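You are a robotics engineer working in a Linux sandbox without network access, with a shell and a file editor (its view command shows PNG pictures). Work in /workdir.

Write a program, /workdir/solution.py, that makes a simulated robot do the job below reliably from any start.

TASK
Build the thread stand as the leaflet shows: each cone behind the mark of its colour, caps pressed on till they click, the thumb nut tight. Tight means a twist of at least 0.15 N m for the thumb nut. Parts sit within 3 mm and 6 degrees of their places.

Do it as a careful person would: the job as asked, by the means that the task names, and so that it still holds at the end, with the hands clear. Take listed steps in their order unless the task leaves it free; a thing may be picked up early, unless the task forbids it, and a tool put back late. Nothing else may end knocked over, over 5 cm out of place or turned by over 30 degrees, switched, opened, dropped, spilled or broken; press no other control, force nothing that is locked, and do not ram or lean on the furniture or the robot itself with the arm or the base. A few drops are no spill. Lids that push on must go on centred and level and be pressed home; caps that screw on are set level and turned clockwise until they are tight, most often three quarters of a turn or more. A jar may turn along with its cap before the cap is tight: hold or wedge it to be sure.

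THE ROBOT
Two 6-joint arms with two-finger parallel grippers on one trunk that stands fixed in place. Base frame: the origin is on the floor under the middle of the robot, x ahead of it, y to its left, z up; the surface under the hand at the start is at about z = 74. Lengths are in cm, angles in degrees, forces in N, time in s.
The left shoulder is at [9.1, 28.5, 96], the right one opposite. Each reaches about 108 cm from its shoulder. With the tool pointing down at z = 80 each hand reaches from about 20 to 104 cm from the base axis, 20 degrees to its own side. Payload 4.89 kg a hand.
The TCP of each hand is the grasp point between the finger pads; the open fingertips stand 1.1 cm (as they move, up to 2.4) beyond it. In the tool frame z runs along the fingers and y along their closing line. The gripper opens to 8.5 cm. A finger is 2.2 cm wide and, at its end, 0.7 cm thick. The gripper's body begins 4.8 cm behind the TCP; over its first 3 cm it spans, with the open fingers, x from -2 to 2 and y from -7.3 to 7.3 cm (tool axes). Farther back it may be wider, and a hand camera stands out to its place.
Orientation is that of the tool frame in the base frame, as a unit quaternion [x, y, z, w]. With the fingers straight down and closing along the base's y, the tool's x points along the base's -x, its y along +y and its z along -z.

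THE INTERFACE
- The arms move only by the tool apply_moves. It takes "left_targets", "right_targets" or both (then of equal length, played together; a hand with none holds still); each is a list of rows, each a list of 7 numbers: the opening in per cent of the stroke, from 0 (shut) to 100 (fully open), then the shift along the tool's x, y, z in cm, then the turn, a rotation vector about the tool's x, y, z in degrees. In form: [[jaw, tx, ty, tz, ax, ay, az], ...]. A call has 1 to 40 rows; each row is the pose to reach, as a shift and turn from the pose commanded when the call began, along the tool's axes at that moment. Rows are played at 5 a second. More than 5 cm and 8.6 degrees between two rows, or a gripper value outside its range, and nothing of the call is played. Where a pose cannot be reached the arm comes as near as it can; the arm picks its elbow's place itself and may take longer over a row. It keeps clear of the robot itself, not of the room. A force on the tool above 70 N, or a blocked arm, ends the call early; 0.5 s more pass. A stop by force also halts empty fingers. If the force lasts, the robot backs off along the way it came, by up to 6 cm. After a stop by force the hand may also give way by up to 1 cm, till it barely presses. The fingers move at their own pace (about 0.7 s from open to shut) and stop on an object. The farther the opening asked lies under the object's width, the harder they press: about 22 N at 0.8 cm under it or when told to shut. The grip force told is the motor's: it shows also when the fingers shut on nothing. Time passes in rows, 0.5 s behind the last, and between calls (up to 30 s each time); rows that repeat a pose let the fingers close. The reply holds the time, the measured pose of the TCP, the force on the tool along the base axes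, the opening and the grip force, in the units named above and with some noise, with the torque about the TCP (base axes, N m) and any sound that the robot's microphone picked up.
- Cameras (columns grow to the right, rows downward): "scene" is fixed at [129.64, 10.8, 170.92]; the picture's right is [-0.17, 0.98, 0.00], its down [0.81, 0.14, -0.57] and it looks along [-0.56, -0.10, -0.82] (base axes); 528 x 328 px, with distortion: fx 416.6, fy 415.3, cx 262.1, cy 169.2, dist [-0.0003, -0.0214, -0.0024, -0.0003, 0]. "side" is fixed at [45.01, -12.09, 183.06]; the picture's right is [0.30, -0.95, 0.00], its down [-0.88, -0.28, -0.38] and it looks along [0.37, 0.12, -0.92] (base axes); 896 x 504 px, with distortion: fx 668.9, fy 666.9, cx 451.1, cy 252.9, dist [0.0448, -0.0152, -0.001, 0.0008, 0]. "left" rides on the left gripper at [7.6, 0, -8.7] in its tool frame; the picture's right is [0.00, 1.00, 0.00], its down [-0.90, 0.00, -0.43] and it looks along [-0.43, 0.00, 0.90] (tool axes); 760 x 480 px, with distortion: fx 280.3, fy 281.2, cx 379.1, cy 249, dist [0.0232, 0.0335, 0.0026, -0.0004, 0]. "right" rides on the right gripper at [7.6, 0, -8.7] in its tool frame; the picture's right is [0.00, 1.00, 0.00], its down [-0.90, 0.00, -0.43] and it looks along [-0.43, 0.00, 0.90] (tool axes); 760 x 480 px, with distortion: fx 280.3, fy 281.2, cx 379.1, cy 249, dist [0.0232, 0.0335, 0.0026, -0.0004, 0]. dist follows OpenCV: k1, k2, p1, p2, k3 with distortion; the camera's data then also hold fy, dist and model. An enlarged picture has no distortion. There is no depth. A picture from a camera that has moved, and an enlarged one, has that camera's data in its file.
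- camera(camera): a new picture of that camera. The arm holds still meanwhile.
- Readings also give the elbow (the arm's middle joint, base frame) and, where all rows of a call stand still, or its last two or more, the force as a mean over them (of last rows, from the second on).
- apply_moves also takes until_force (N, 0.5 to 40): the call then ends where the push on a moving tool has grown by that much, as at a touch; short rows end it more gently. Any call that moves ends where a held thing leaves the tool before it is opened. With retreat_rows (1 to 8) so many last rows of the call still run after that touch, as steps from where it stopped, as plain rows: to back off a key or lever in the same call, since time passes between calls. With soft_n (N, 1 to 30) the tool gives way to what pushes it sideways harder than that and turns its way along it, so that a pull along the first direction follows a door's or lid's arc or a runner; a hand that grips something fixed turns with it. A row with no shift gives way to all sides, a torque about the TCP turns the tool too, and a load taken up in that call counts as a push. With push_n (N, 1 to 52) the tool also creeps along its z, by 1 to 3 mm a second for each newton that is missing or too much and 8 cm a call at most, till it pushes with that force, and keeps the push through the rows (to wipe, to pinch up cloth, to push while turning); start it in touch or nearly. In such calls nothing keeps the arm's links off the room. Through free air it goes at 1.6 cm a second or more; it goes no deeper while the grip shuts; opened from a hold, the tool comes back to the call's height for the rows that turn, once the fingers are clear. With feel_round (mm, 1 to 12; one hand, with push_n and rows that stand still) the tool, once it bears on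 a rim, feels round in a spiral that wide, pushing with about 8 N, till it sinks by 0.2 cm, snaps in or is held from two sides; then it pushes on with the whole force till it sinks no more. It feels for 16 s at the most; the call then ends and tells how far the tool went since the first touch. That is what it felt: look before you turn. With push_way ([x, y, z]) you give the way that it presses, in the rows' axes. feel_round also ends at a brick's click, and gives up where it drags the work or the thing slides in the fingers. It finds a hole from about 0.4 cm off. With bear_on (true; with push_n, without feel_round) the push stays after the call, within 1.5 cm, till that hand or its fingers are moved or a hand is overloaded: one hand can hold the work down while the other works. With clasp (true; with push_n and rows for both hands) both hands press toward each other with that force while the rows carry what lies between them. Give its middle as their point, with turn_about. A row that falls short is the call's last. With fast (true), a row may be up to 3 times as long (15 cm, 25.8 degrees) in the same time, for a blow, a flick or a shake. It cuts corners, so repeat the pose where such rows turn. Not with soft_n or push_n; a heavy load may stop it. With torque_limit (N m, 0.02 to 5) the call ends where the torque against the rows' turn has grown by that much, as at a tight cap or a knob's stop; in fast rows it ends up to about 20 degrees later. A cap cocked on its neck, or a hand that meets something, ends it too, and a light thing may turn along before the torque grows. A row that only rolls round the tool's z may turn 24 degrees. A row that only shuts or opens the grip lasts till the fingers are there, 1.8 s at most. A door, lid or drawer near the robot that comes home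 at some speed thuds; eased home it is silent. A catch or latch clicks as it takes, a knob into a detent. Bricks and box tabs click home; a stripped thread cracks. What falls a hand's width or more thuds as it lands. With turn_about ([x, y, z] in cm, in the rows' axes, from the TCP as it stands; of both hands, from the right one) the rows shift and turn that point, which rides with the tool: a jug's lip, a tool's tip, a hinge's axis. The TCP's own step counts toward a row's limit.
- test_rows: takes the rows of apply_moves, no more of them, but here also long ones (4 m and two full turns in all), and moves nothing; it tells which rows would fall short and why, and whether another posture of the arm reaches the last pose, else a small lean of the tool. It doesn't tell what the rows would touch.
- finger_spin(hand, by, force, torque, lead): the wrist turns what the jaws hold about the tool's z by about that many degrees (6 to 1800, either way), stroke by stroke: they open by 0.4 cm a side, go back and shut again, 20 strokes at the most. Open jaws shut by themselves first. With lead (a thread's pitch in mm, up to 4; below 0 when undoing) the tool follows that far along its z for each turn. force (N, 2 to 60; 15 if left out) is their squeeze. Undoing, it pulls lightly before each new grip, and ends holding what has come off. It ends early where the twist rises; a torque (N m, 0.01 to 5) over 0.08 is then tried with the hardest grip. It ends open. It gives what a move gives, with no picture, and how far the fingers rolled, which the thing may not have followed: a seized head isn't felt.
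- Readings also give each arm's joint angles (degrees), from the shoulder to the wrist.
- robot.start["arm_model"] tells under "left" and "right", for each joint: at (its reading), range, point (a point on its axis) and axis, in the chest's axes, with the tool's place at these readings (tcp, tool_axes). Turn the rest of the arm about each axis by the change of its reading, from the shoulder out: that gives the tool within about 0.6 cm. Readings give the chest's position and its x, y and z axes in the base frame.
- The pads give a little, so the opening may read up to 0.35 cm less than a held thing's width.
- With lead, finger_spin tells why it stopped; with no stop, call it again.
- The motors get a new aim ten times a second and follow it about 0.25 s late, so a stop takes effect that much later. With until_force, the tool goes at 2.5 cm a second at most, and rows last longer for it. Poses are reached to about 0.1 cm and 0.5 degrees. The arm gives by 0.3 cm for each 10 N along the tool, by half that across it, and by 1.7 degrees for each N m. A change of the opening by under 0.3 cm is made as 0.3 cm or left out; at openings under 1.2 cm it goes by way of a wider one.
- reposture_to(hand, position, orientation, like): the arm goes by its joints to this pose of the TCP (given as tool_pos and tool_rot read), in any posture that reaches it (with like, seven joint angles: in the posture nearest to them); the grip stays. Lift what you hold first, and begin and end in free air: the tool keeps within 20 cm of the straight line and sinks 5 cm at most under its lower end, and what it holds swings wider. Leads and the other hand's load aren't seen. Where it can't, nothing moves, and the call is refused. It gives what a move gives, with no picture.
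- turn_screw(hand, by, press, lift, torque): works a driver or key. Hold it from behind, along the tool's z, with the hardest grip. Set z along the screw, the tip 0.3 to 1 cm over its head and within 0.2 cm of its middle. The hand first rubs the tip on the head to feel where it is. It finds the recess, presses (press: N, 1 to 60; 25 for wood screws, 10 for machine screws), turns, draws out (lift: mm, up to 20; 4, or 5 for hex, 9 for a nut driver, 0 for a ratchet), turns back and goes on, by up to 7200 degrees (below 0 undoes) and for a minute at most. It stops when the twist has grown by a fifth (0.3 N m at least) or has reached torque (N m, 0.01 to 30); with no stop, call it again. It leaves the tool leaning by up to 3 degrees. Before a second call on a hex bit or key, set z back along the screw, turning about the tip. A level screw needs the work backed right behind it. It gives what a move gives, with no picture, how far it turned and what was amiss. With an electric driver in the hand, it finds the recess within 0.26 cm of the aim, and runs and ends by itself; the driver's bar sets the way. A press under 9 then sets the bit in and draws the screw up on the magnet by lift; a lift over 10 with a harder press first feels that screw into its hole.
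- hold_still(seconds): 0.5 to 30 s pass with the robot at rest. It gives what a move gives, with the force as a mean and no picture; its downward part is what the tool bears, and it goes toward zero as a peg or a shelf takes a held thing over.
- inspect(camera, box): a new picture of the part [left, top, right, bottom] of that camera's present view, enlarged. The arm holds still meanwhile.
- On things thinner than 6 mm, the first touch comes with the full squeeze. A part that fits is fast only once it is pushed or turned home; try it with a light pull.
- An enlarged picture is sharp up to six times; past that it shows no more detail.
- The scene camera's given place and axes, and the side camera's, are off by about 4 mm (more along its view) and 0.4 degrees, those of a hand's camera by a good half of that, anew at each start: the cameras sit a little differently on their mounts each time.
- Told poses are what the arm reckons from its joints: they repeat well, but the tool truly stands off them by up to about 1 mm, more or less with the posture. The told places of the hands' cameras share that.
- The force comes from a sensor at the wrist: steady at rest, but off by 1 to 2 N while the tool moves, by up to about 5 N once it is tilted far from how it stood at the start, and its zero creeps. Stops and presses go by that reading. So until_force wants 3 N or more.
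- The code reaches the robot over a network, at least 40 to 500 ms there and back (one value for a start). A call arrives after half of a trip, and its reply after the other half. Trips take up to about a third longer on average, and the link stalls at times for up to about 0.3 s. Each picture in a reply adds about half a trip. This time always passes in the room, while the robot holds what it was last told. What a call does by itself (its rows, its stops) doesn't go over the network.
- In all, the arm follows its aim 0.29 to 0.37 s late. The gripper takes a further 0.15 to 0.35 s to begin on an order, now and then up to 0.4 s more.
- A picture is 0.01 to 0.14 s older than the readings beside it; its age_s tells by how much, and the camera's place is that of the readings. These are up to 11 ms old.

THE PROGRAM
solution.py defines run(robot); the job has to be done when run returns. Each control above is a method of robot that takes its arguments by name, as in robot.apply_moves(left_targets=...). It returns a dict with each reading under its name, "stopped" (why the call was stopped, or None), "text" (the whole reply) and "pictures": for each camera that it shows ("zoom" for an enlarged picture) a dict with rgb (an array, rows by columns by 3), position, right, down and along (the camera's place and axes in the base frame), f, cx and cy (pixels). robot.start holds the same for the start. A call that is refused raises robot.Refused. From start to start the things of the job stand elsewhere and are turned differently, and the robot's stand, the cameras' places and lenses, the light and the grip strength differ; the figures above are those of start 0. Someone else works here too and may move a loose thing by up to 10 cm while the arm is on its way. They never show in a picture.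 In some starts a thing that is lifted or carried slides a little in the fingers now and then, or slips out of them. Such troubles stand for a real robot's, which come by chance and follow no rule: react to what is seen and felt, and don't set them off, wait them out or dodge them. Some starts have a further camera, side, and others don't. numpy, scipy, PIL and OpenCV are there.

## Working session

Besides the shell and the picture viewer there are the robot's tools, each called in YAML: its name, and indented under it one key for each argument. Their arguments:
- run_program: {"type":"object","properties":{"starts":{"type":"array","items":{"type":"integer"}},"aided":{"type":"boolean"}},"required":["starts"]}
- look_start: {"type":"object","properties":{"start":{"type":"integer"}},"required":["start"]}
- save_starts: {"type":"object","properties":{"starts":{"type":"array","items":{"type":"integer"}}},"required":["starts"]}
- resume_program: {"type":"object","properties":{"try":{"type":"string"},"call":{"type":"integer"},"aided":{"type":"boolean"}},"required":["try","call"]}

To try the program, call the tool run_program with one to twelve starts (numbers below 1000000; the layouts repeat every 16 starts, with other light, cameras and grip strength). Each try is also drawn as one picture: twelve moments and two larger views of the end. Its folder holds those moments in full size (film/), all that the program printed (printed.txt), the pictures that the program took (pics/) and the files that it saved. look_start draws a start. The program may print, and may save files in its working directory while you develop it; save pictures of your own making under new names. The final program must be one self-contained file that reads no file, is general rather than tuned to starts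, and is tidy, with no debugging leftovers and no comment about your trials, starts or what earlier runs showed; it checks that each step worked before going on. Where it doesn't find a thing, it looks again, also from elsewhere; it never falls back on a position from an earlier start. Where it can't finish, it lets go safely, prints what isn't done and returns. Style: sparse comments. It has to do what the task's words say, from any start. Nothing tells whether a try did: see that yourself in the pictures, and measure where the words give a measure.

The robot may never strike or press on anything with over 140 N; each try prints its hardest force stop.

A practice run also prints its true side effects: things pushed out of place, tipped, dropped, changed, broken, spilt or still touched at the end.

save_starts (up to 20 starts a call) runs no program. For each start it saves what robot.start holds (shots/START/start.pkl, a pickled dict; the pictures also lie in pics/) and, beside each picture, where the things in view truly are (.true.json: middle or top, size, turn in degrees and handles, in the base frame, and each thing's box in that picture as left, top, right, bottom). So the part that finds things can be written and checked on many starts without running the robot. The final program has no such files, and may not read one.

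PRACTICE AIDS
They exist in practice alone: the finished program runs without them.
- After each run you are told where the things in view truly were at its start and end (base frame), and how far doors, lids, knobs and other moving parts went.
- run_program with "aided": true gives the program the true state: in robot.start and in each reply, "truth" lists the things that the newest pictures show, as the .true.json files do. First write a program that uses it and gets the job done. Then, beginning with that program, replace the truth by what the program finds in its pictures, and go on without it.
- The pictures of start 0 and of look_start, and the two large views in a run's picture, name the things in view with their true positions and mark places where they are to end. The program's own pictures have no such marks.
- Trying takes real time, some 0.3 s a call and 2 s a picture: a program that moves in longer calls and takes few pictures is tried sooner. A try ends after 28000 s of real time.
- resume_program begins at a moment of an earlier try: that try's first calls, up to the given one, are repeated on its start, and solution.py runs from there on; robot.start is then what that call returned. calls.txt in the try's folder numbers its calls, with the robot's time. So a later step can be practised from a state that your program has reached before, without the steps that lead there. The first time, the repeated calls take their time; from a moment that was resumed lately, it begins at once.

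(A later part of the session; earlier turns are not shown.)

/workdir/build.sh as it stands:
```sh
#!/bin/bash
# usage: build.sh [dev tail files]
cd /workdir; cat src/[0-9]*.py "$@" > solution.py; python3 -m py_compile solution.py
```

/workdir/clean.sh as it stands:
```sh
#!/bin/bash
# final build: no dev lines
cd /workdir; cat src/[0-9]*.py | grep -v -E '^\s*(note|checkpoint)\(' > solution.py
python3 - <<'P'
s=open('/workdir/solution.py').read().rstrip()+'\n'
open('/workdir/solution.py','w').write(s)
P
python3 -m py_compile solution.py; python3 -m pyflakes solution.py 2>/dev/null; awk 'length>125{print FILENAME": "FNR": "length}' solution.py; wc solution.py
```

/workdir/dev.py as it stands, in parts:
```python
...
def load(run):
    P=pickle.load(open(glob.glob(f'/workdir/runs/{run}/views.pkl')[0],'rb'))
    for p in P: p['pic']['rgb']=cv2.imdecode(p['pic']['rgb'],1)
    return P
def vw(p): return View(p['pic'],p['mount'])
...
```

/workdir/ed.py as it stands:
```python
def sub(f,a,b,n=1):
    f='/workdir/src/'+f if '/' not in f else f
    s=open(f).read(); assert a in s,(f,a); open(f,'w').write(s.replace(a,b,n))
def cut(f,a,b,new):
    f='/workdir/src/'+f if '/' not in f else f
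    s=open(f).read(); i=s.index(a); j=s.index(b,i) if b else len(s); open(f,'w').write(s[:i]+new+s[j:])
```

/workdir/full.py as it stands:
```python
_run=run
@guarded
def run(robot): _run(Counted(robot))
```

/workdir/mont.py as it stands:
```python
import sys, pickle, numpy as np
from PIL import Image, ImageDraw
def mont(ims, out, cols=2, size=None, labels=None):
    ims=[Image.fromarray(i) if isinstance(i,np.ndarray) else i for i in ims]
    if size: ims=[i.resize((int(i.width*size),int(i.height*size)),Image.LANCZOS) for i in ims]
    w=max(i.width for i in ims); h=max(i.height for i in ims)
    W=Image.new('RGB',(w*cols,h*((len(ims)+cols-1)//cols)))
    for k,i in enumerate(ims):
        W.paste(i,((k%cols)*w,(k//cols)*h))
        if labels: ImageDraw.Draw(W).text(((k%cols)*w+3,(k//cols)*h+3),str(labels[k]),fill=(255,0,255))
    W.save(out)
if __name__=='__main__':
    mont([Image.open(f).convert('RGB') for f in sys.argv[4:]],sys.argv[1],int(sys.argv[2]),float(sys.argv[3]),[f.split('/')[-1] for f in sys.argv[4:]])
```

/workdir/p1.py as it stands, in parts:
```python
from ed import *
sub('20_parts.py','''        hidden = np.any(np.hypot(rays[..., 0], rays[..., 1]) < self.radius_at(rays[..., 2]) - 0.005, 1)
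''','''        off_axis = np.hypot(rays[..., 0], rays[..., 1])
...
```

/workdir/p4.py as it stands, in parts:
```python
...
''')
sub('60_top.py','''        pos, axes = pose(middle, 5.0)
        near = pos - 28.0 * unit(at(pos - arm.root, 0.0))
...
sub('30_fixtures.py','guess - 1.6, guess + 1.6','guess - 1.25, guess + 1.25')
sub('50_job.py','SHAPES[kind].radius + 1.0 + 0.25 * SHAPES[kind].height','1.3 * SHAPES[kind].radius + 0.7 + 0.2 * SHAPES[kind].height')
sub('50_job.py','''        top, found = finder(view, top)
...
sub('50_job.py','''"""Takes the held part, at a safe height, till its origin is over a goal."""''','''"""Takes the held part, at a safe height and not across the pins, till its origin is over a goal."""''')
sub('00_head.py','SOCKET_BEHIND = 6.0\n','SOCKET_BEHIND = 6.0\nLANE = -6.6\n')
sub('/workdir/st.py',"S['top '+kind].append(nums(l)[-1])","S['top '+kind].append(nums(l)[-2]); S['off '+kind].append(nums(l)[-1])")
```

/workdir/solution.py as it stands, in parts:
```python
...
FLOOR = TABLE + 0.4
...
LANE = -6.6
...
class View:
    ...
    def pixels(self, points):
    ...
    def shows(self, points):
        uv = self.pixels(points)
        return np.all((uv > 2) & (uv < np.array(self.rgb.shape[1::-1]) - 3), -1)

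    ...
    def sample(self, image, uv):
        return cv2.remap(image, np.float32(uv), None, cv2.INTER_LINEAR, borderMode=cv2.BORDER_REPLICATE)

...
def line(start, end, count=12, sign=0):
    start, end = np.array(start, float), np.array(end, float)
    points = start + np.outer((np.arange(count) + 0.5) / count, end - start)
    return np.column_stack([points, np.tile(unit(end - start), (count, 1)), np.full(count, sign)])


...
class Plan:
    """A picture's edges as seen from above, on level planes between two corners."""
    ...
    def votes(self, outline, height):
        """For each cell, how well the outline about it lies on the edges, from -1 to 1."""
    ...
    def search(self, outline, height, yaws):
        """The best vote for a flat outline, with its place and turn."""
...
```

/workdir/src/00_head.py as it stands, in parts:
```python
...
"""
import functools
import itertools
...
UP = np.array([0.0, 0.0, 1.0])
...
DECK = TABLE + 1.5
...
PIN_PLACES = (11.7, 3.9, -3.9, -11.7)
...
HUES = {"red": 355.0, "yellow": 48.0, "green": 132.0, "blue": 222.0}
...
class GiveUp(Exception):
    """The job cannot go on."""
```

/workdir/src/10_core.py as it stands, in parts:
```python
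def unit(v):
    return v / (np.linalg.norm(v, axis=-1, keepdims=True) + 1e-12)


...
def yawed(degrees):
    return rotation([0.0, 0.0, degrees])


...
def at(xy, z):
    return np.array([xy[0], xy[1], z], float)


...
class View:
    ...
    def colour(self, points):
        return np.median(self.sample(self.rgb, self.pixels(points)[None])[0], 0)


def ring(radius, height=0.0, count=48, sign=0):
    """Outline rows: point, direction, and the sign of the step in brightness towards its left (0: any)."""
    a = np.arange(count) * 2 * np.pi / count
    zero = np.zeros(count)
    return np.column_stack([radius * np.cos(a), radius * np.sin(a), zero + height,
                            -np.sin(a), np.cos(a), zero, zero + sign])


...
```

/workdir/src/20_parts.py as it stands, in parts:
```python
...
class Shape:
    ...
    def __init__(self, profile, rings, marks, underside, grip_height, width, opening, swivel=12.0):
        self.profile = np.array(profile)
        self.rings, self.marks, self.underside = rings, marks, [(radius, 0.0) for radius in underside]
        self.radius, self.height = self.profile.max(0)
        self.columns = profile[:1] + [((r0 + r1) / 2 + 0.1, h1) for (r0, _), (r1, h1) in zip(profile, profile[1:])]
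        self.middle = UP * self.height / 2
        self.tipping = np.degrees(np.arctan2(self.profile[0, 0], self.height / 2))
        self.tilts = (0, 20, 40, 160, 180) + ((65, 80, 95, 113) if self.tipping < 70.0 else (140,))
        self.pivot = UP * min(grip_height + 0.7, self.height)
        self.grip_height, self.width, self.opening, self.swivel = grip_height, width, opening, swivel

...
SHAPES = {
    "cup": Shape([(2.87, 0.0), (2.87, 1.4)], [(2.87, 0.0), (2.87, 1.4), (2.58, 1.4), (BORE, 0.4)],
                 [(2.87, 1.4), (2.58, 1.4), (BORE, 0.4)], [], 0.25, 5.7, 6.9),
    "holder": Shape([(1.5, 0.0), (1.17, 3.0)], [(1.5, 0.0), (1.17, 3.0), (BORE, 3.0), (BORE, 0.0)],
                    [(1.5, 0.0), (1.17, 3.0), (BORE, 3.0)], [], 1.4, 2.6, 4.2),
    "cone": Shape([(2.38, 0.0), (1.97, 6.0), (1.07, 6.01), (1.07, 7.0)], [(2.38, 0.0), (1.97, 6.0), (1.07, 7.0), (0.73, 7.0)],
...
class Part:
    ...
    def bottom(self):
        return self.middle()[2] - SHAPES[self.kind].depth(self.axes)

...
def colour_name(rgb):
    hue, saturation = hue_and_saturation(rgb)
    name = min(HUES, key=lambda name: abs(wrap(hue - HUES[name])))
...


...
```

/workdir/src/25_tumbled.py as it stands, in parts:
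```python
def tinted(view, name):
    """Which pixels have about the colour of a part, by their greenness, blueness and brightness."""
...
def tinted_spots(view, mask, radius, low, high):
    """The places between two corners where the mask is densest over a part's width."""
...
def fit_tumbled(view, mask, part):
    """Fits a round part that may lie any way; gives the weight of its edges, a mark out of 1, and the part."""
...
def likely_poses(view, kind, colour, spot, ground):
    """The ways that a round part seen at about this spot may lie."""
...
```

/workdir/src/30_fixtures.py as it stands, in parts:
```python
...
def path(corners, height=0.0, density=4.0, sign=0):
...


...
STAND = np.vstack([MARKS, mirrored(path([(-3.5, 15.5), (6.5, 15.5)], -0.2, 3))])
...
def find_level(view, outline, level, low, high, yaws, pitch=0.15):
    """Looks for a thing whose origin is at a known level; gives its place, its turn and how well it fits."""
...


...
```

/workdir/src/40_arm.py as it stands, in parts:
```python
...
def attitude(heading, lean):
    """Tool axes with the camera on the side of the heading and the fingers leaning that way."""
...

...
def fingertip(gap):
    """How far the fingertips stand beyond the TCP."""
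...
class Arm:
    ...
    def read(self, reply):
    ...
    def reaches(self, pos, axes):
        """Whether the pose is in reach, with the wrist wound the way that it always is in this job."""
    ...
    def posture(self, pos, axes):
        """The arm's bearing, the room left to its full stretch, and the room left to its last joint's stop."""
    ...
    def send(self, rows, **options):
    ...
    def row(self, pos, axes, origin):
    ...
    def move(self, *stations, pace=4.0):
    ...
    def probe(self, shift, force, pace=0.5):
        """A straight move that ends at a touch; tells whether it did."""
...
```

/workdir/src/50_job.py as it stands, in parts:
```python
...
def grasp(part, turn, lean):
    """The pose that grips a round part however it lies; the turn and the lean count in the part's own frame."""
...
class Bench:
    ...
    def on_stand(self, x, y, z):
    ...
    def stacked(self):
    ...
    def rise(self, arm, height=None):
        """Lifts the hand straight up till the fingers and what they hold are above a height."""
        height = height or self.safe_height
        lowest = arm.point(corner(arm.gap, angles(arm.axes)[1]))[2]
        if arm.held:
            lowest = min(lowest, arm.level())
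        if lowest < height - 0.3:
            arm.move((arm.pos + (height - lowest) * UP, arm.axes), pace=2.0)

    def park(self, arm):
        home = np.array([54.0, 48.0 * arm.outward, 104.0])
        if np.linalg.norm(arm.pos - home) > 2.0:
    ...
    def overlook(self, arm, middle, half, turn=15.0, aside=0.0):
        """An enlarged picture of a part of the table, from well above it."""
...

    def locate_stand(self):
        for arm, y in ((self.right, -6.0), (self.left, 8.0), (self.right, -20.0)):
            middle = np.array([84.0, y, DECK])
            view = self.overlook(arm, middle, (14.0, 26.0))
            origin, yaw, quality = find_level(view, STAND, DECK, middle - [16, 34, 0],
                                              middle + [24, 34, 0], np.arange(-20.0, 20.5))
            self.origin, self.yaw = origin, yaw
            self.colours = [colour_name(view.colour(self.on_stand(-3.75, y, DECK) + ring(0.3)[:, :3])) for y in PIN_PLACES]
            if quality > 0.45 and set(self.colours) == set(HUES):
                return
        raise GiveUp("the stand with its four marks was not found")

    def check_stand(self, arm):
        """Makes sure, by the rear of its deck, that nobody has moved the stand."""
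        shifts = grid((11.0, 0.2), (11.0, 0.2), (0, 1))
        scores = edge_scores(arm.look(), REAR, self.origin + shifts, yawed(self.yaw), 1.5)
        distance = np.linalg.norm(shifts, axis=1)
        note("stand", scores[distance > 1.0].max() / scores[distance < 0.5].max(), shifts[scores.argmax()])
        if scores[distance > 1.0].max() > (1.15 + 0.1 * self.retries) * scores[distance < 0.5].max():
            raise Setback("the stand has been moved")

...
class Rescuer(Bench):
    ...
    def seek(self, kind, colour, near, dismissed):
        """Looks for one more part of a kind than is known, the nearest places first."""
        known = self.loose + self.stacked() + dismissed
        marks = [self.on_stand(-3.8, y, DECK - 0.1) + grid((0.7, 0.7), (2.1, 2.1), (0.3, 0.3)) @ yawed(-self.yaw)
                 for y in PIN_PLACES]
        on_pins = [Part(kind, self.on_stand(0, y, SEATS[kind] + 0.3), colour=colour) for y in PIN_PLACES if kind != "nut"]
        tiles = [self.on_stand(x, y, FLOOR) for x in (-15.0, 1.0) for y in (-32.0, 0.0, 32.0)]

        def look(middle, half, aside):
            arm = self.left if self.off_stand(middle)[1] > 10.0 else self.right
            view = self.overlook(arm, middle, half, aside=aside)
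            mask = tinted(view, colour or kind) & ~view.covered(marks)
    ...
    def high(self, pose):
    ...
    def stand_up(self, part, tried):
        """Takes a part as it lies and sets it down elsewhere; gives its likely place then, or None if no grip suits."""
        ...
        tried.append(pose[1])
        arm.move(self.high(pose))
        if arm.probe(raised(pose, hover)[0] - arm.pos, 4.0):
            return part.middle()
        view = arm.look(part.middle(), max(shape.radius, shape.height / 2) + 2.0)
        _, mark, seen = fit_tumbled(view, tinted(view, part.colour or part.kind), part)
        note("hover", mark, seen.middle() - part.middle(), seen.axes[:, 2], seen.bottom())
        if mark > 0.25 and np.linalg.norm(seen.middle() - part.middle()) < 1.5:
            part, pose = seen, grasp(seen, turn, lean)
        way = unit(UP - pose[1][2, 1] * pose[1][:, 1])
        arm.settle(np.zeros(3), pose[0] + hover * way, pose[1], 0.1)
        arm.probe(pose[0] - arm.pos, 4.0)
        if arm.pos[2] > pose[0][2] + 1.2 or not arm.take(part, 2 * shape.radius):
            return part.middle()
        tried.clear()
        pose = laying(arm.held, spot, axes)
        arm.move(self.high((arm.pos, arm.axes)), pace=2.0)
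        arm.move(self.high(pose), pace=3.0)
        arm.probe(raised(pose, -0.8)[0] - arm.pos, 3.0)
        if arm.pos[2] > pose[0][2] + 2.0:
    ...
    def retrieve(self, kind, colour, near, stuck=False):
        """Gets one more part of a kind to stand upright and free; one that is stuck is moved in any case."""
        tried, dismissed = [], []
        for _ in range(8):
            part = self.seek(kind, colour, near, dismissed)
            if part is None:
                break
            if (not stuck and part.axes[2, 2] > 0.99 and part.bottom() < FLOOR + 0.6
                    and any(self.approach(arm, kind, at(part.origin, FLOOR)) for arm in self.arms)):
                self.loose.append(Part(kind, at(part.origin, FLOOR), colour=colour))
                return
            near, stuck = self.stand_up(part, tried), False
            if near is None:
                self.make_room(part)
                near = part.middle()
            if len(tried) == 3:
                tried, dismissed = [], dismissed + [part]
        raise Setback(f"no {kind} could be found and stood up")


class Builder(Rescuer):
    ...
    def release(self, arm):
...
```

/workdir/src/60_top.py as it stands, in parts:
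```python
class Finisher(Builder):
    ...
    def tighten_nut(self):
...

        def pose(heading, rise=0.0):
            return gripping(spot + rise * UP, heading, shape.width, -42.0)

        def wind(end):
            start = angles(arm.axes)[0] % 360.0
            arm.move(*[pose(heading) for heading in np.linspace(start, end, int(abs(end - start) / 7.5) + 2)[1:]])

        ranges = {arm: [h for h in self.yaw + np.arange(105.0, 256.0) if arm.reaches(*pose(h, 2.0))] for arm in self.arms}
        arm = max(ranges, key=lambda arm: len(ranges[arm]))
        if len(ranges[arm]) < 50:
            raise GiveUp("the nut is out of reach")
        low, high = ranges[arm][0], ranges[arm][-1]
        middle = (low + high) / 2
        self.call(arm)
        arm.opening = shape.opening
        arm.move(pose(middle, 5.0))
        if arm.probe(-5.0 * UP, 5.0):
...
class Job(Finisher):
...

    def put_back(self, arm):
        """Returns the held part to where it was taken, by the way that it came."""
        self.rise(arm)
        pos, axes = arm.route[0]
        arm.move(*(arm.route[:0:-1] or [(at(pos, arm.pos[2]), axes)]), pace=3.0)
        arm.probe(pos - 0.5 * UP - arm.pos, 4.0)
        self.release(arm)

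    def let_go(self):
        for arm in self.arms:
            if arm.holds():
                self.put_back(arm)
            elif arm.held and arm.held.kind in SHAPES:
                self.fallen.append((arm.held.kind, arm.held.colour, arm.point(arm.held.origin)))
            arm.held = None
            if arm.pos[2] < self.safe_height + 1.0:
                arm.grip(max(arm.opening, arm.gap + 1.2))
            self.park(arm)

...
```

View /workdir/o.png

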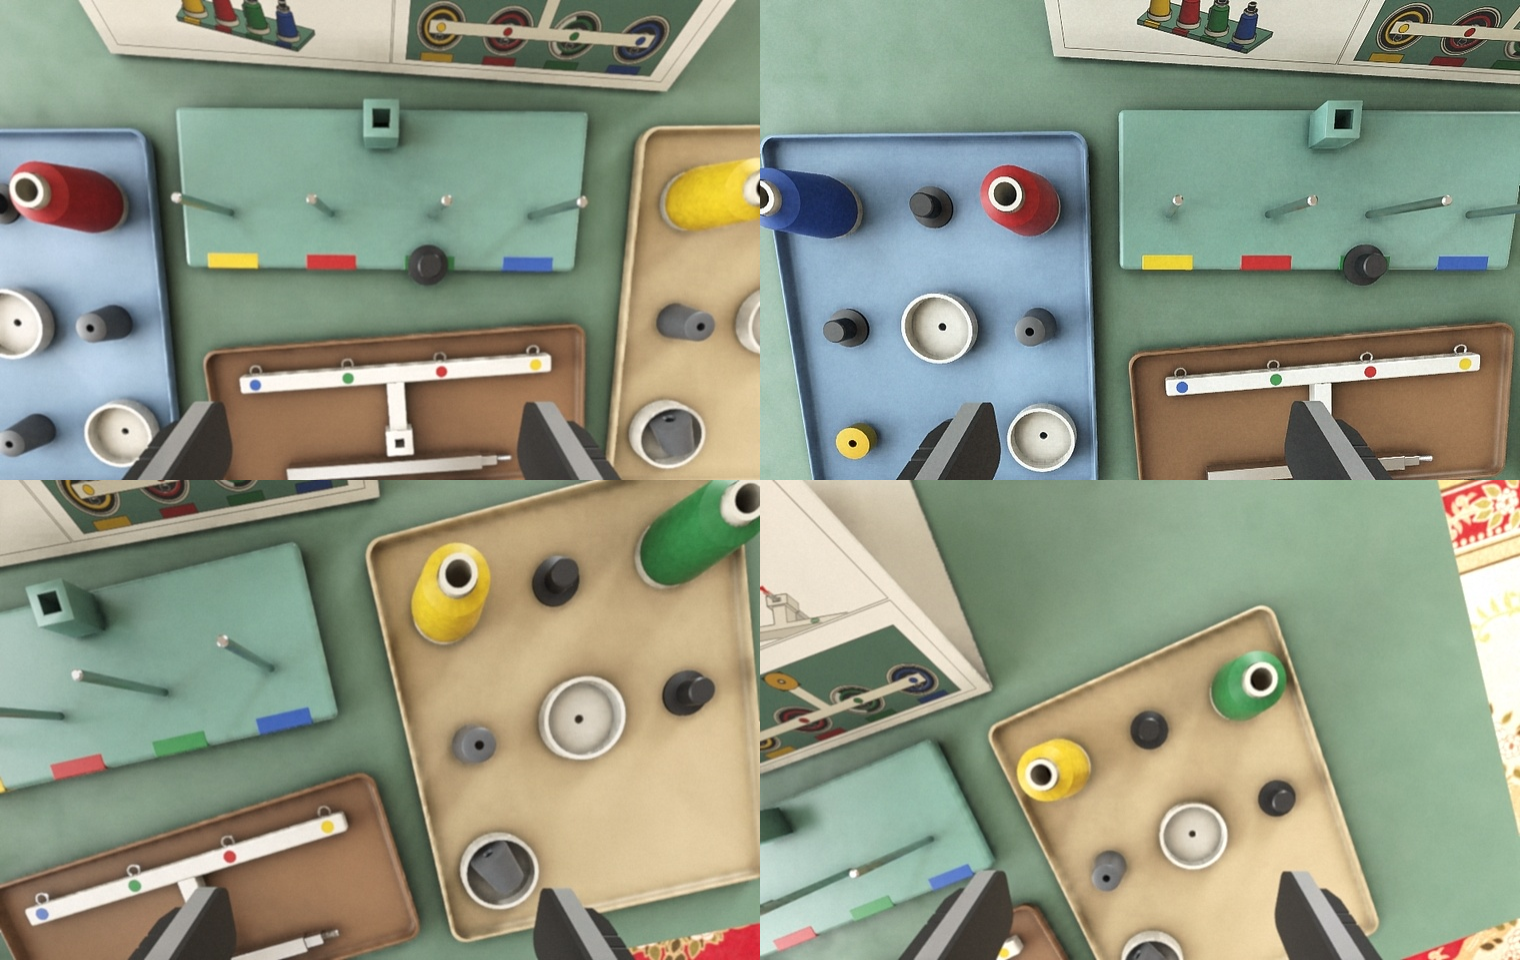

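```bash
cd /workdir && sed -n '52,66p;181,214p' runs/029_start219/log.txt | cut -c1-150 | grep -E 'PIC|SAB|seek|near|hover|take|grip'; cat > q1.py <<'EOF'
from dev import *
import sys
P=load(sys.argv[1])
ks=[int(k) for k in sys.argv[2:]]
mont([cv2.resize(np.uint8(P[k]['pic']['rgb']),(760,480)) for k in ks],'o.png',2,None,ks)
EOF
python3 - <<'EOF'
import sys; sys.path.insert(0,'/workdir')
from dev import *
P=load('029_start219')
for k in (12,13,14):
    T=P[k]['truth']; T=T['things'] if isinstance(T,dict) else T
    print(k,[(t['name'],t['centre'],t['tilt']) for t in T if 'holder' in t['name']])
EOF
```

```text
SABOTAGE holder None [83.12  5.2  86.43]
  PIC 12 right overlook
  PIC 13 left overlook
seek holder 0.37 [92.63 19.68 75.48] [ 0.94 -0.33  0.09]
  PIC 14 left overlook
near holder 0.00 [92.79 19.81 75.24] [ 0.94 -0.27  0.21] 73.46
seek holder 0.28 [76.48  5.28 75.8 ] [ 0.77  0.63 -0.1 ]
seek holder 0.25 [82.82 27.31 76.02] [-1.   -0.07  0.01]
SABOTAGE cap None [80.06 18.2  86.63]
  PIC 38 right overlook
  PIC 39 left overlook
seek cap 0.39 [75.96  3.52 75.71] [-0.85  0.5  -0.16]
  PIC 40 left overlook
near cap 0.64 [76.15  3.34 75.23] [-0.01 -0.74 -0.68] 73.96
  PIC 41 right stand_up
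hover 0.07 [ 0.19  0.76 -0.25] [-0.07 -0.72 -0.69] 74.05
  . 356.20 r _sd<grip<take [76.01  1.72 77.06] [-90.6 -42.4] g 2.56 F [-0.6 -1.1  4.3] T 0.20 q7 -74.20
  . 376.90 r _sd<grip<stand_up [ 77.71 -41.95  76.57] [60.  70.1] g 4.88 F [-1.2 -2.6  2.6] T 0.03 q7 89.00
  PIC 42 right overlook
seek cap 0.16 [ 72.24 -19.64  75.98] [-0.97 -0.24  0.02]
seek cap 0.00 [87.1   5.17 84.2 ] [0. 0. 1.]
seek cap 0.00 [87.1  -2.63 84.2 ] [0. 0. 1.]
12 [('cone holder', [76.2, 5.0, 76.4], 135), ('cone holder', [78.8, 19.4, 75.9], 0), ('cone holder', [77.6, -32.4, 75.9], 0), ('cone holder', [69.2, -41.3, 75.9], 0)]
13 [('cone holder', [76.2, 5.0, 76.4], 135), ('cone holder', [78.8, 19.4, 75.9], 0), ('cone holder', [77.6, -32.4, 75.9], 0), ('cone holder', [69.2, -41.3, 75.9], 0)]
14 [('cone holder', [76.2, 5.0, 76.4], 135), ('cone holder', [78.8, 19.4, 75.9], 0), ('cone holder', [77.6, -32.4, 75.9], 0), ('cone holder', [69.2, -41.3, 75.9], 0)]
```

```bash
cd /workdir && python3 q1.py 029_start219 13 40 41 42
```

```text
(no output)
```

View /workdir/o.png

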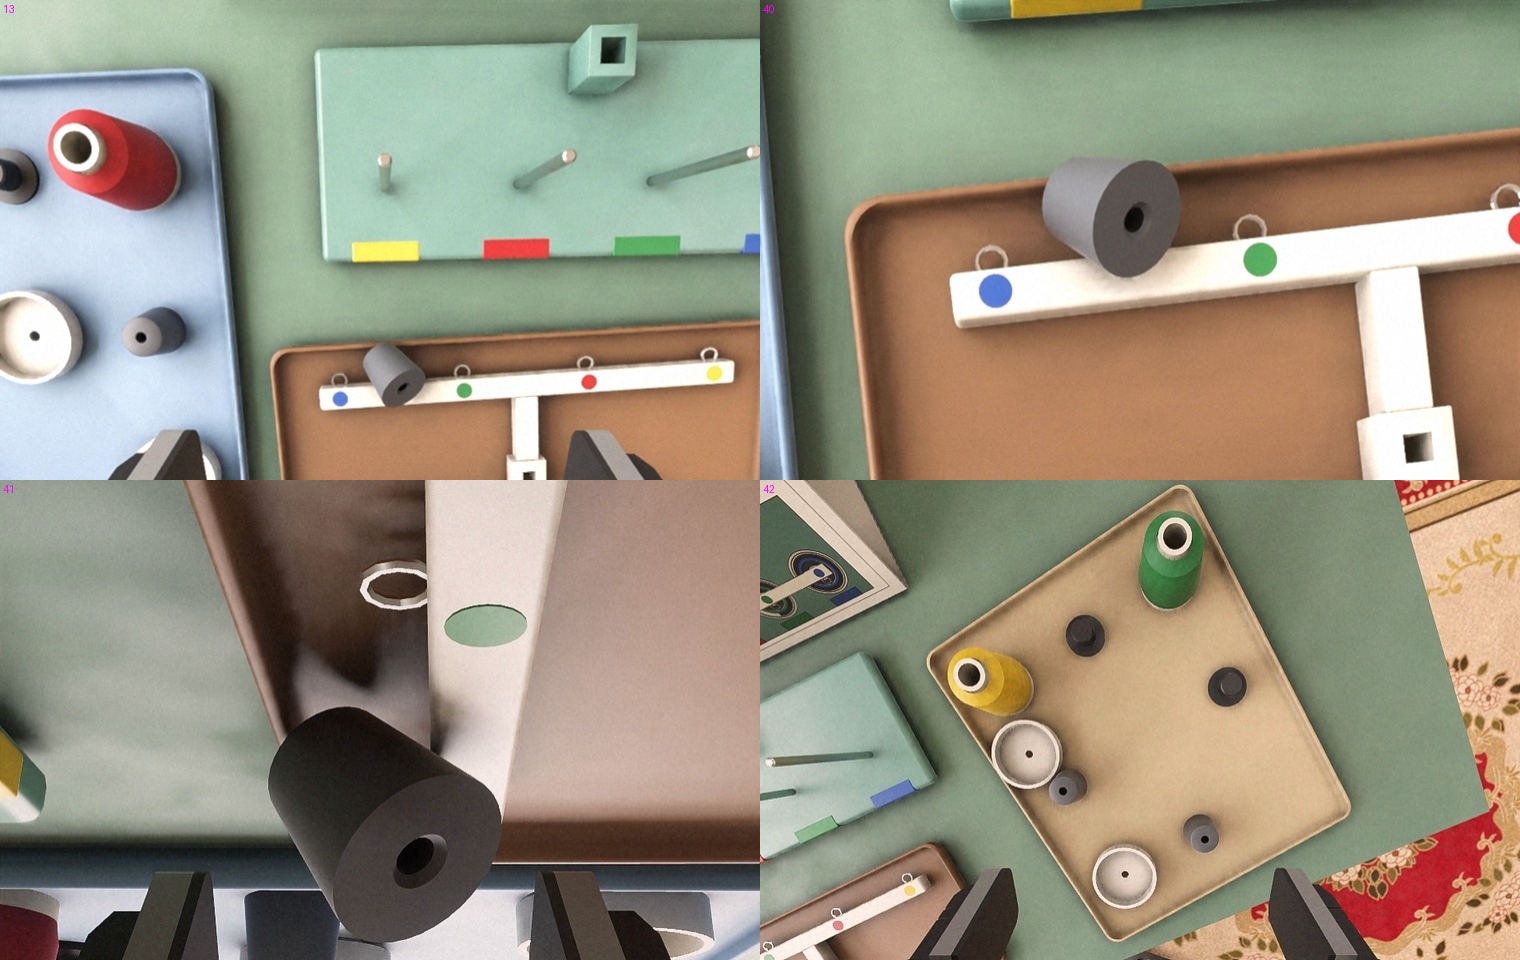

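```bash
cd /workdir && cp -r src src_bak5 && cat > x10.py <<'EOF'
from ed import *
sub('20_parts.py','self.tilts = (0, 20, 40, 160, 180) + ((65, 80, 95, 113) if self.tipping < 70.0 else (140,))','self.tilts = (0, 20, 40, 135, 160, 180) + ((65, 80, 95, 113) if self.tipping < 70.0 else ())')
cut('50_job.py','    def locate_stand(self):','    def check_stand','''    def locate_stand(self):
        for arm, y in ((self.right, -6.0), (self.left, 8.0), (self.right, -20.0)):
            middle = np.array([84.0, y, DECK])
            view = self.overlook(arm, middle, (14.0, 26.0))
            origin, yaw, quality = find_level(view, STAND, DECK, middle - [16, 34, 0],
                                              middle + [24, 34, 0], np.arange(-20.0, 20.5))
            marks = [origin + yawed(yaw) @ [-3.75, place, 0.0] + ring(0.3)[:, :3] for place in PIN_PLACES]
            colours = [colour_name(view.colour(mark)) for mark in marks]
            # Once the colours are known, a fallen part may hide a mark or two.
            known = self.colours and sum(new == old for new, old in zip(colours, self.colours)) >= 2
            if quality > 0.45 and (known or not self.colours and set(colours) == set(HUES)):
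                self.origin, self.yaw, self.colours = origin, yaw, self.colours or colours
                return
        raise GiveUp("the stand with its four marks was not found")

''')
sub('50_job.py','''        if lowest < height - 0.3:
            arm.move((arm.pos + (height - lowest) * UP, arm.axes), pace=2.0)
''','''        if lowest < height - 0.3:
            goal = arm.pos + (height - lowest) * UP
            short = max(-arm.posture(goal, arm.axes)[1], 0.0)
            arm.move((goal - 1.5 * short * unit(at(goal - arm.root, 0.0)), arm.axes), pace=2.0)
''')
sub('50_job.py','''            part, pose = seen, grasp(seen, turn, lean)
''','''            part, pose = seen, grasp(seen, turn, lean)
            if not (arm.reaches(*pose) and arm.reaches(*self.high(pose))):
                return self.stand_up(part, tried) if len(tried) < 3 else part.middle()
''')
sub('50_job.py','if len(tried) == 3:','if len(tried) >= 3:')
cut('60_top.py','    def put_back(self, arm):','    def let_go','''    def put_back(self, arm):
        """Returns the held part to where it was taken, by the way that it came; failing that, sets it down here."""
        pos, axes = arm.route[0]
        with contextlib.suppress(Setback):
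            self.rise(arm)
            arm.move(*(arm.route[:0:-1] or [(at(pos, arm.pos[2]), axes)]), pace=3.0)
        arm.probe((pos[2] - 0.5 - arm.pos[2]) * UP, 4.0)
        self.release(arm)

''')
sub('00_head.py','import functools','import contextlib\nimport functools')
EOF
python3 x10.py && cat > q2.py <<'EOF'
from dev import *
P=load('029_start219')
for k in (13,40,41):
  for kind in ('holder','cap'):
    v=vw(P[k]); m=tinted(v,kind); mid=np.array([76.,5,74.4])
    spots=tinted_spots(v,m,SHAPES[kind].radius,mid-[4,4,0],mid+[4,4,0])
    for s in spots[:2]:
        f=max([fit_tumbled(v,m,p) for p in likely_poses(v,kind,None,s,74.3)],key=lambda f:f[0])
        print(k,kind,s,round(f[1],2),f[2].middle(),f[2].axes[:,2],f[2].bottom())
EOF
python3 q2.py
```

```text
13 holder [76.    5.2  75.15] 0.47 [76.264  5.048 76.16 ] [ 0.526  0.49  -0.695] 74.27630847809934
13 cap [75.4  4.2 75.2] 0.49 [74.31   3.781 75.196] [-0.787 -0.529 -0.318] 73.9179072272832
40 holder [76.8   4.8  75.15] 0.63 [76.351  4.971 76.277] [ 0.517  0.479 -0.71 ] 74.38857386657686
40 cap [76.4  3.8 75.2] 0.67 [76.136  3.347 75.26 ] [-0.007 -0.739 -0.673] 73.9950572287995
41 holder [72.    1.   75.15] 0.08 [72.661 -0.026 75.861] [ 0.975  0.046 -0.217] 74.39393521173659
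41 holder [79.8   8.8  75.15] 0.02 [79.248  5.901 76.064] [ 0.245 -0.265 -0.933] 74.2434932041258
41 cap [75.8  8.8 75.2] 0.06 [75.209  6.626 75.994] [0.521 0.342 0.782] 74.2142931032002
41 cap [76.   2.6 75.2] 0.12 [76.581  2.344 75.506] [-0.947 -0.008 -0.323] 74.23390801831877
```

```bash
cd /workdir; grep -h '^click' runs/02[2-7]*/log.txt | awk '{print $2}' | sort | uniq -c; grep -h '^sits' runs/02[2-7]*/log.txt | awk '{k=$2; f=$NF; n[k]++; if(f<0.3) b[k]++} END{for(k in n) print k,n[k],b[k]}'; for f in src/*.py; do awk -v f=$f 'length>120 && !/^ *note\(/{print f":"FNR": "$0}' $f; done; python3 -m pyflakes --version
```

```text
     32 True
cap 32 
nut 8 
cone 33 
holder 36 
cup 38 
src/20_parts.py:33:                     rows.append(line(*[(r * np.cos(a), r * np.sin(a), h) for r, h in ((r0, h0), (r1, h1))], int(4 * (h1 - h0))))
src/20_parts.py:47:     "cone": Shape([(2.38, 0.0), (1.97, 6.0), (1.07, 6.01), (1.07, 7.0)], [(2.38, 0.0), (1.97, 6.0), (1.07, 7.0), (0.73, 7.0)],
src/20_parts.py:70:         return [(*(self.origin + height * axis)[:2], radius, self.origin[2] + height * axis[2] + radius * np.hypot(*axis[:2]))
src/20_parts.py:128:         votes = np.mean([plan.votes(ring(radius, count=180), FLOOR - 0.1 + height) for radius, height in shape.marks], 0)
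src/25_tumbled.py:14:     share = cv2.GaussianBlur(view.sample(np.float32(mask), view.pixels(points)) * view.shows(points), (0, 0), 2.5 * radius)
src/25_tumbled.py:30:         x, found = fit_outline(view, lambda x: placed(outline, *pose(x)), np.zeros(5), [0.5, 0.3, 0.3, 5.0, 5.0], (reach, reach))
src/30_fixtures.py:14: MARKS = np.vstack([path([(-4.15, y - 1.95), (-3.2, y - 1.95), (-3.2, y + 1.95), (-4.15, y + 1.95)], 0.0, 8) for y in PIN_PLACES])
src/30_fixtures.py:119:     _, xy, _ = Plan(view, guess - 1.25, guess + 1.25, 0.025).search(np.vstack([ring(0.3), ring(0.2)]), guess[2] - 0.05, [0.0])
src/40_arm.py:97:         return np.any((np.abs(x) < 1.1) & (np.abs(np.abs(y) - self.gap / 2 - 0.7) < 0.65) & (z < fingertip(self.gap)), 1)
src/40_arm.py:142:         return [(pos0 + t * (pos1 - pos0), attitude(*(first + t * (last - first))) @ rotation(twist0 + t * (twist1 - twist0)))
src/40_arm.py:200:         self.send([self.row(spot + turn @ (self.pos - spot), turn @ self.axes, (self.pos, self.axes)) for turn in turns],
src/50_job.py:60:         return [Part(kind, self.on_stand(0, y, SEATS[kind])) for y, stack in zip(PIN_PLACES, self.stacks) for kind in stack]
src/50_job.py:86:                     options.append((min(clearance, 1.2) + 0.1 * min(stretch, 5.0) - 0.01 * min(winding, 130.0), heading))
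src/50_job.py:187:         on_pins = [Part(kind, self.on_stand(0, y, SEATS[kind] + 0.3), colour=colour) for y in PIN_PLACES if kind != "nut"]
src/50_job.py:204:             spots = [spot for spot in tinted_spots(*wide, SHAPES[kind].radius, middle - [14, 22, 0], middle + [14, 22, 0])
src/50_job.py:215:                     borne = part.bottom() < DECK + 1.0 or room(part.middle(), self.columns()) < SHAPES[kind].radius + 0.5
src/50_job.py:365:                 stuck = [choice[0]] if choice else [part for part in self.loose if (part.kind, part.colour) == (kind, colour)]
src/50_job.py:423:             way[:0] = [self.on_stand(LANE, y, 0.0) for y in (np.clip(start[1], -19.0, 19.0), np.clip(end[1], -19.0, 19.0))
src/60_top.py:8:             finds += [find_level(view, outline, level + lift, middle - [20, 28, 0], middle + [20, 28, 0], range(0, 360, 2))
src/60_top.py:27:             places = [(start + yawed(heading) @ spot, heading + turn) for start, heading in ((origin, yaw), (home, home_yaw))]
src/60_top.py:61:         origin, yaw, found = find_near(view, outline, part.origin, yaw, ((3.0, 0.1), (3.0, 0.1), (0, 1)), (0.2, 0.2, 0.1, 1.0))
src/60_top.py:154:         ranges = {arm: [h for h in self.yaw + np.arange(105.0, 256.0) if arm.reaches(*pose(h, 2.0))] for arm in self.arms}
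python3.13: No module named pyflakes
```

```bash
cd /workdir && cat > x11.py <<'EOF'
from ed import *
sub('20_parts.py','''                    rows.append(line(*[(r * np.cos(a), r * np.sin(a), h) for r, h in ((r0, h0), (r1, h1))], int(4 * (h1 - h0))))
''','''                    ends = [(r * np.cos(a), r * np.sin(a), h) for r, h in ((r0, h0), (r1, h1))]
                    rows.append(line(*ends, int(4 * (h1 - h0))))
''')
sub('20_parts.py','''(1.07, 6.01), (1.07, 7.0)], [(2.38''','''(1.07, 6.01), (1.07, 7.0)],
                  [(2.38''')
sub('20_parts.py','''        return [(*(self.origin + height * axis)[:2], radius, self.origin[2] + height * axis[2] + radius * np.hypot(*axis[:2]))
                for radius, height in shape.columns]
''','''        rings = [(radius, *(self.origin + height * axis)) for radius, height in shape.columns]
        return [(x, y, radius, z + radius * np.hypot(*axis[:2])) for radius, x, y, z in rings]
''')
sub('20_parts.py','''        votes = np.mean([plan.votes(ring(radius, count=180), FLOOR - 0.1 + height) for radius, height in shape.marks], 0)
''','''        votes = np.mean([plan.votes(ring(radius, count=180), FLOOR - 0.1 + height)
                         for radius, height in shape.marks], 0)
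''')
sub('25_tumbled.py','''    share = cv2.GaussianBlur(view.sample(np.float32(mask), view.pixels(points)) * view.shows(points), (0, 0), 2.5 * radius)
''','''    flat = view.sample(np.float32(mask), view.pixels(points)) * view.shows(points)
    share = cv2.GaussianBlur(flat, (0, 0), 2.5 * radius)
''')
sub('25_tumbled.py','''np.zeros(5), [0.5, 0.3, 0.3, 5.0, 5.0], (reach, reach))''','''np.zeros(5),
                               [0.5, 0.3, 0.3, 5.0, 5.0], (reach, reach))''')
sub('30_fixtures.py','''0.0, 8) for y in PIN_PLACES])''','''0.0, 8)
                   for y in PIN_PLACES])''')
sub('30_fixtures.py','''    _, xy, _ = Plan(view, guess - 1.25, guess + 1.25, 0.025).search(''','''    plan = Plan(view, guess - 1.25, guess + 1.25, 0.025)
    _, xy, _ = plan.search(''')
sub('40_arm.py','''        return np.any((np.abs(x) < 1.1) & (np.abs(np.abs(y) - self.gap / 2 - 0.7) < 0.65) & (z < fingertip(self.gap)), 1)
''','''        abreast = np.abs(np.abs(y) - self.gap / 2 - 0.7) < 0.65
        return np.any((np.abs(x) < 1.1) & abreast & (z < fingertip(self.gap)), 1)
''')
sub('40_arm.py','''        return [(pos0 + t * (pos1 - pos0), attitude(''','''        return [(pos0 + t * (pos1 - pos0),
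                 attitude(''')
sub('40_arm.py','''        self.send([self.row(spot + turn @ (self.pos - spot), turn @ self.axes, (self.pos, self.axes)) for turn in turns],
                  torque_limit=0.6)
''','''        rows = [self.row(spot + turn @ (self.pos - spot), turn @ self.axes, (self.pos, self.axes)) for turn in turns]
        self.send(rows, torque_limit=0.6)
''')
sub('50_job.py','''SEATS[kind])) for y, stack in zip''','''SEATS[kind]))
                for y, stack in zip''')
sub('50_job.py','''                    options.append((min(clearance, 1.2) + 0.1 * min(stretch, 5.0) - 0.01 * min(winding, 130.0), heading))
''','''                    mark = min(clearance, 1.2) + 0.1 * min(stretch, 5.0) - 0.01 * min(winding, 130.0)
                    options.append((mark, heading))
''')
sub('50_job.py','''colour=colour) for y in PIN_PLACES if kind != "nut"]''','''colour=colour)
                   for y in PIN_PLACES if kind != "nut"]''')
sub('50_job.py','''        known = self.loose + self.stacked() + dismissed
''','''        known, radius = self.loose + self.stacked() + dismissed, SHAPES[kind].radius
''')
sub('50_job.py','tinted_spots(*wide, SHAPES[kind].radius, middle','tinted_spots(*wide, radius, middle')
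sub('50_job.py','< SHAPES[kind].radius + 0.5','< radius + 0.5')
sub('50_job.py','''                stuck = [choice[0]] if choice else [part for part in self.loose if (part.kind, part.colour) == (kind, colour)]
                self.loose, misses = [part for part in self.loose if part not in stuck[:1]], 0
''','''                alike = [part for part in self.loose if (part.kind, part.colour) == (kind, colour)]
                stuck = [choice[0]] if choice else alike[:1]
                self.loose, misses = [part for part in self.loose if part not in stuck], 0
''')
sub('50_job.py','''[self.on_stand(LANE, y, 0.0) for y in (np.clip(start[1], -19.0, 19.0), np.clip(end[1], -19.0, 19.0))
''','''[self.on_stand(LANE, y, 0.0) for y in np.clip([start[1], end[1]], -19.0, 19.0)
''')
sub('60_top.py','''            finds += [find_level(view, outline, level + lift, middle - [20, 28, 0], middle + [20, 28, 0], range(0, 360, 2))
''','''            low, high = middle - [20, 28, 0], middle + [20, 28, 0]
            finds += [find_level(view, outline, level + lift, low, high, range(0, 360, 2))
''')
sub('60_top.py','''heading + turn) for start, heading in''','''heading + turn)
                      for start, heading in''')
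sub('60_top.py','''((3.0, 0.1), (3.0, 0.1), (0, 1)), (0.2, 0.2, 0.1, 1.0))''','''((3.0, 0.1), (3.0, 0.1), (0, 1)),
                                       (0.2, 0.2, 0.1, 1.0))''')
sub('60_top.py','''        ranges = {arm: [h for h in self.yaw + np.arange(105.0, 256.0) if arm.reaches(*pose(h, 2.0))] for arm in self.arms}
''','''        headings = self.yaw + np.arange(105.0, 256.0)
        ranges = {arm: [heading for heading in headings if arm.reaches(*pose(heading, 2.0))] for arm in self.arms}
''')
EOF
python3 x11.py && ./clean.sh && awk 'length>120' solution.py; cat > lint.py <<'EOF'
import ast,re,collections
s=open('solution.py').read(); t=ast.parse(s)
names=collections.Counter(re.findall(r'[A-Za-z_]\w*',s))
for n in ast.walk(t):
    if isinstance(n,(ast.FunctionDef,ast.ClassDef)) and names[n.name]<2: print('unused def',n.name)
    if isinstance(n,ast.FunctionDef):
        st={x.id for x in ast.walk(n) if isinstance(x,ast.Name) and isinstance(x.ctx,ast.Store)}|{a.arg for a in n.args.args}
        ld={x.id for x in ast.walk(n) if isinstance(x,ast.Name) and isinstance(x.ctx,ast.Load)}
        if st-ld-{'_','self'}: print(n.name,st-ld-{'_','self'})
for n in t.body:
    if isinstance(n,ast.Assign):
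        for x in n.targets:
            if names[x.id]<2: print('unused const',x.id)
at_s={x.attr for x in ast.walk(t) if isinstance(x,ast.Attribute) and isinstance(x.ctx,ast.Store)}
at_l={x.attr for x in ast.walk(t) if isinstance(x,ast.Attribute) and isinstance(x.ctx,ast.Load)}
print('attrs',at_s-at_l)
EOF
python3 lint.py
```

```text
 1633 10262 83347 solution.py
unused def run
attrs set()
```

```bash
cd /workdir && ./build.sh log_tail.py full.py
```

```text
(no output)
```

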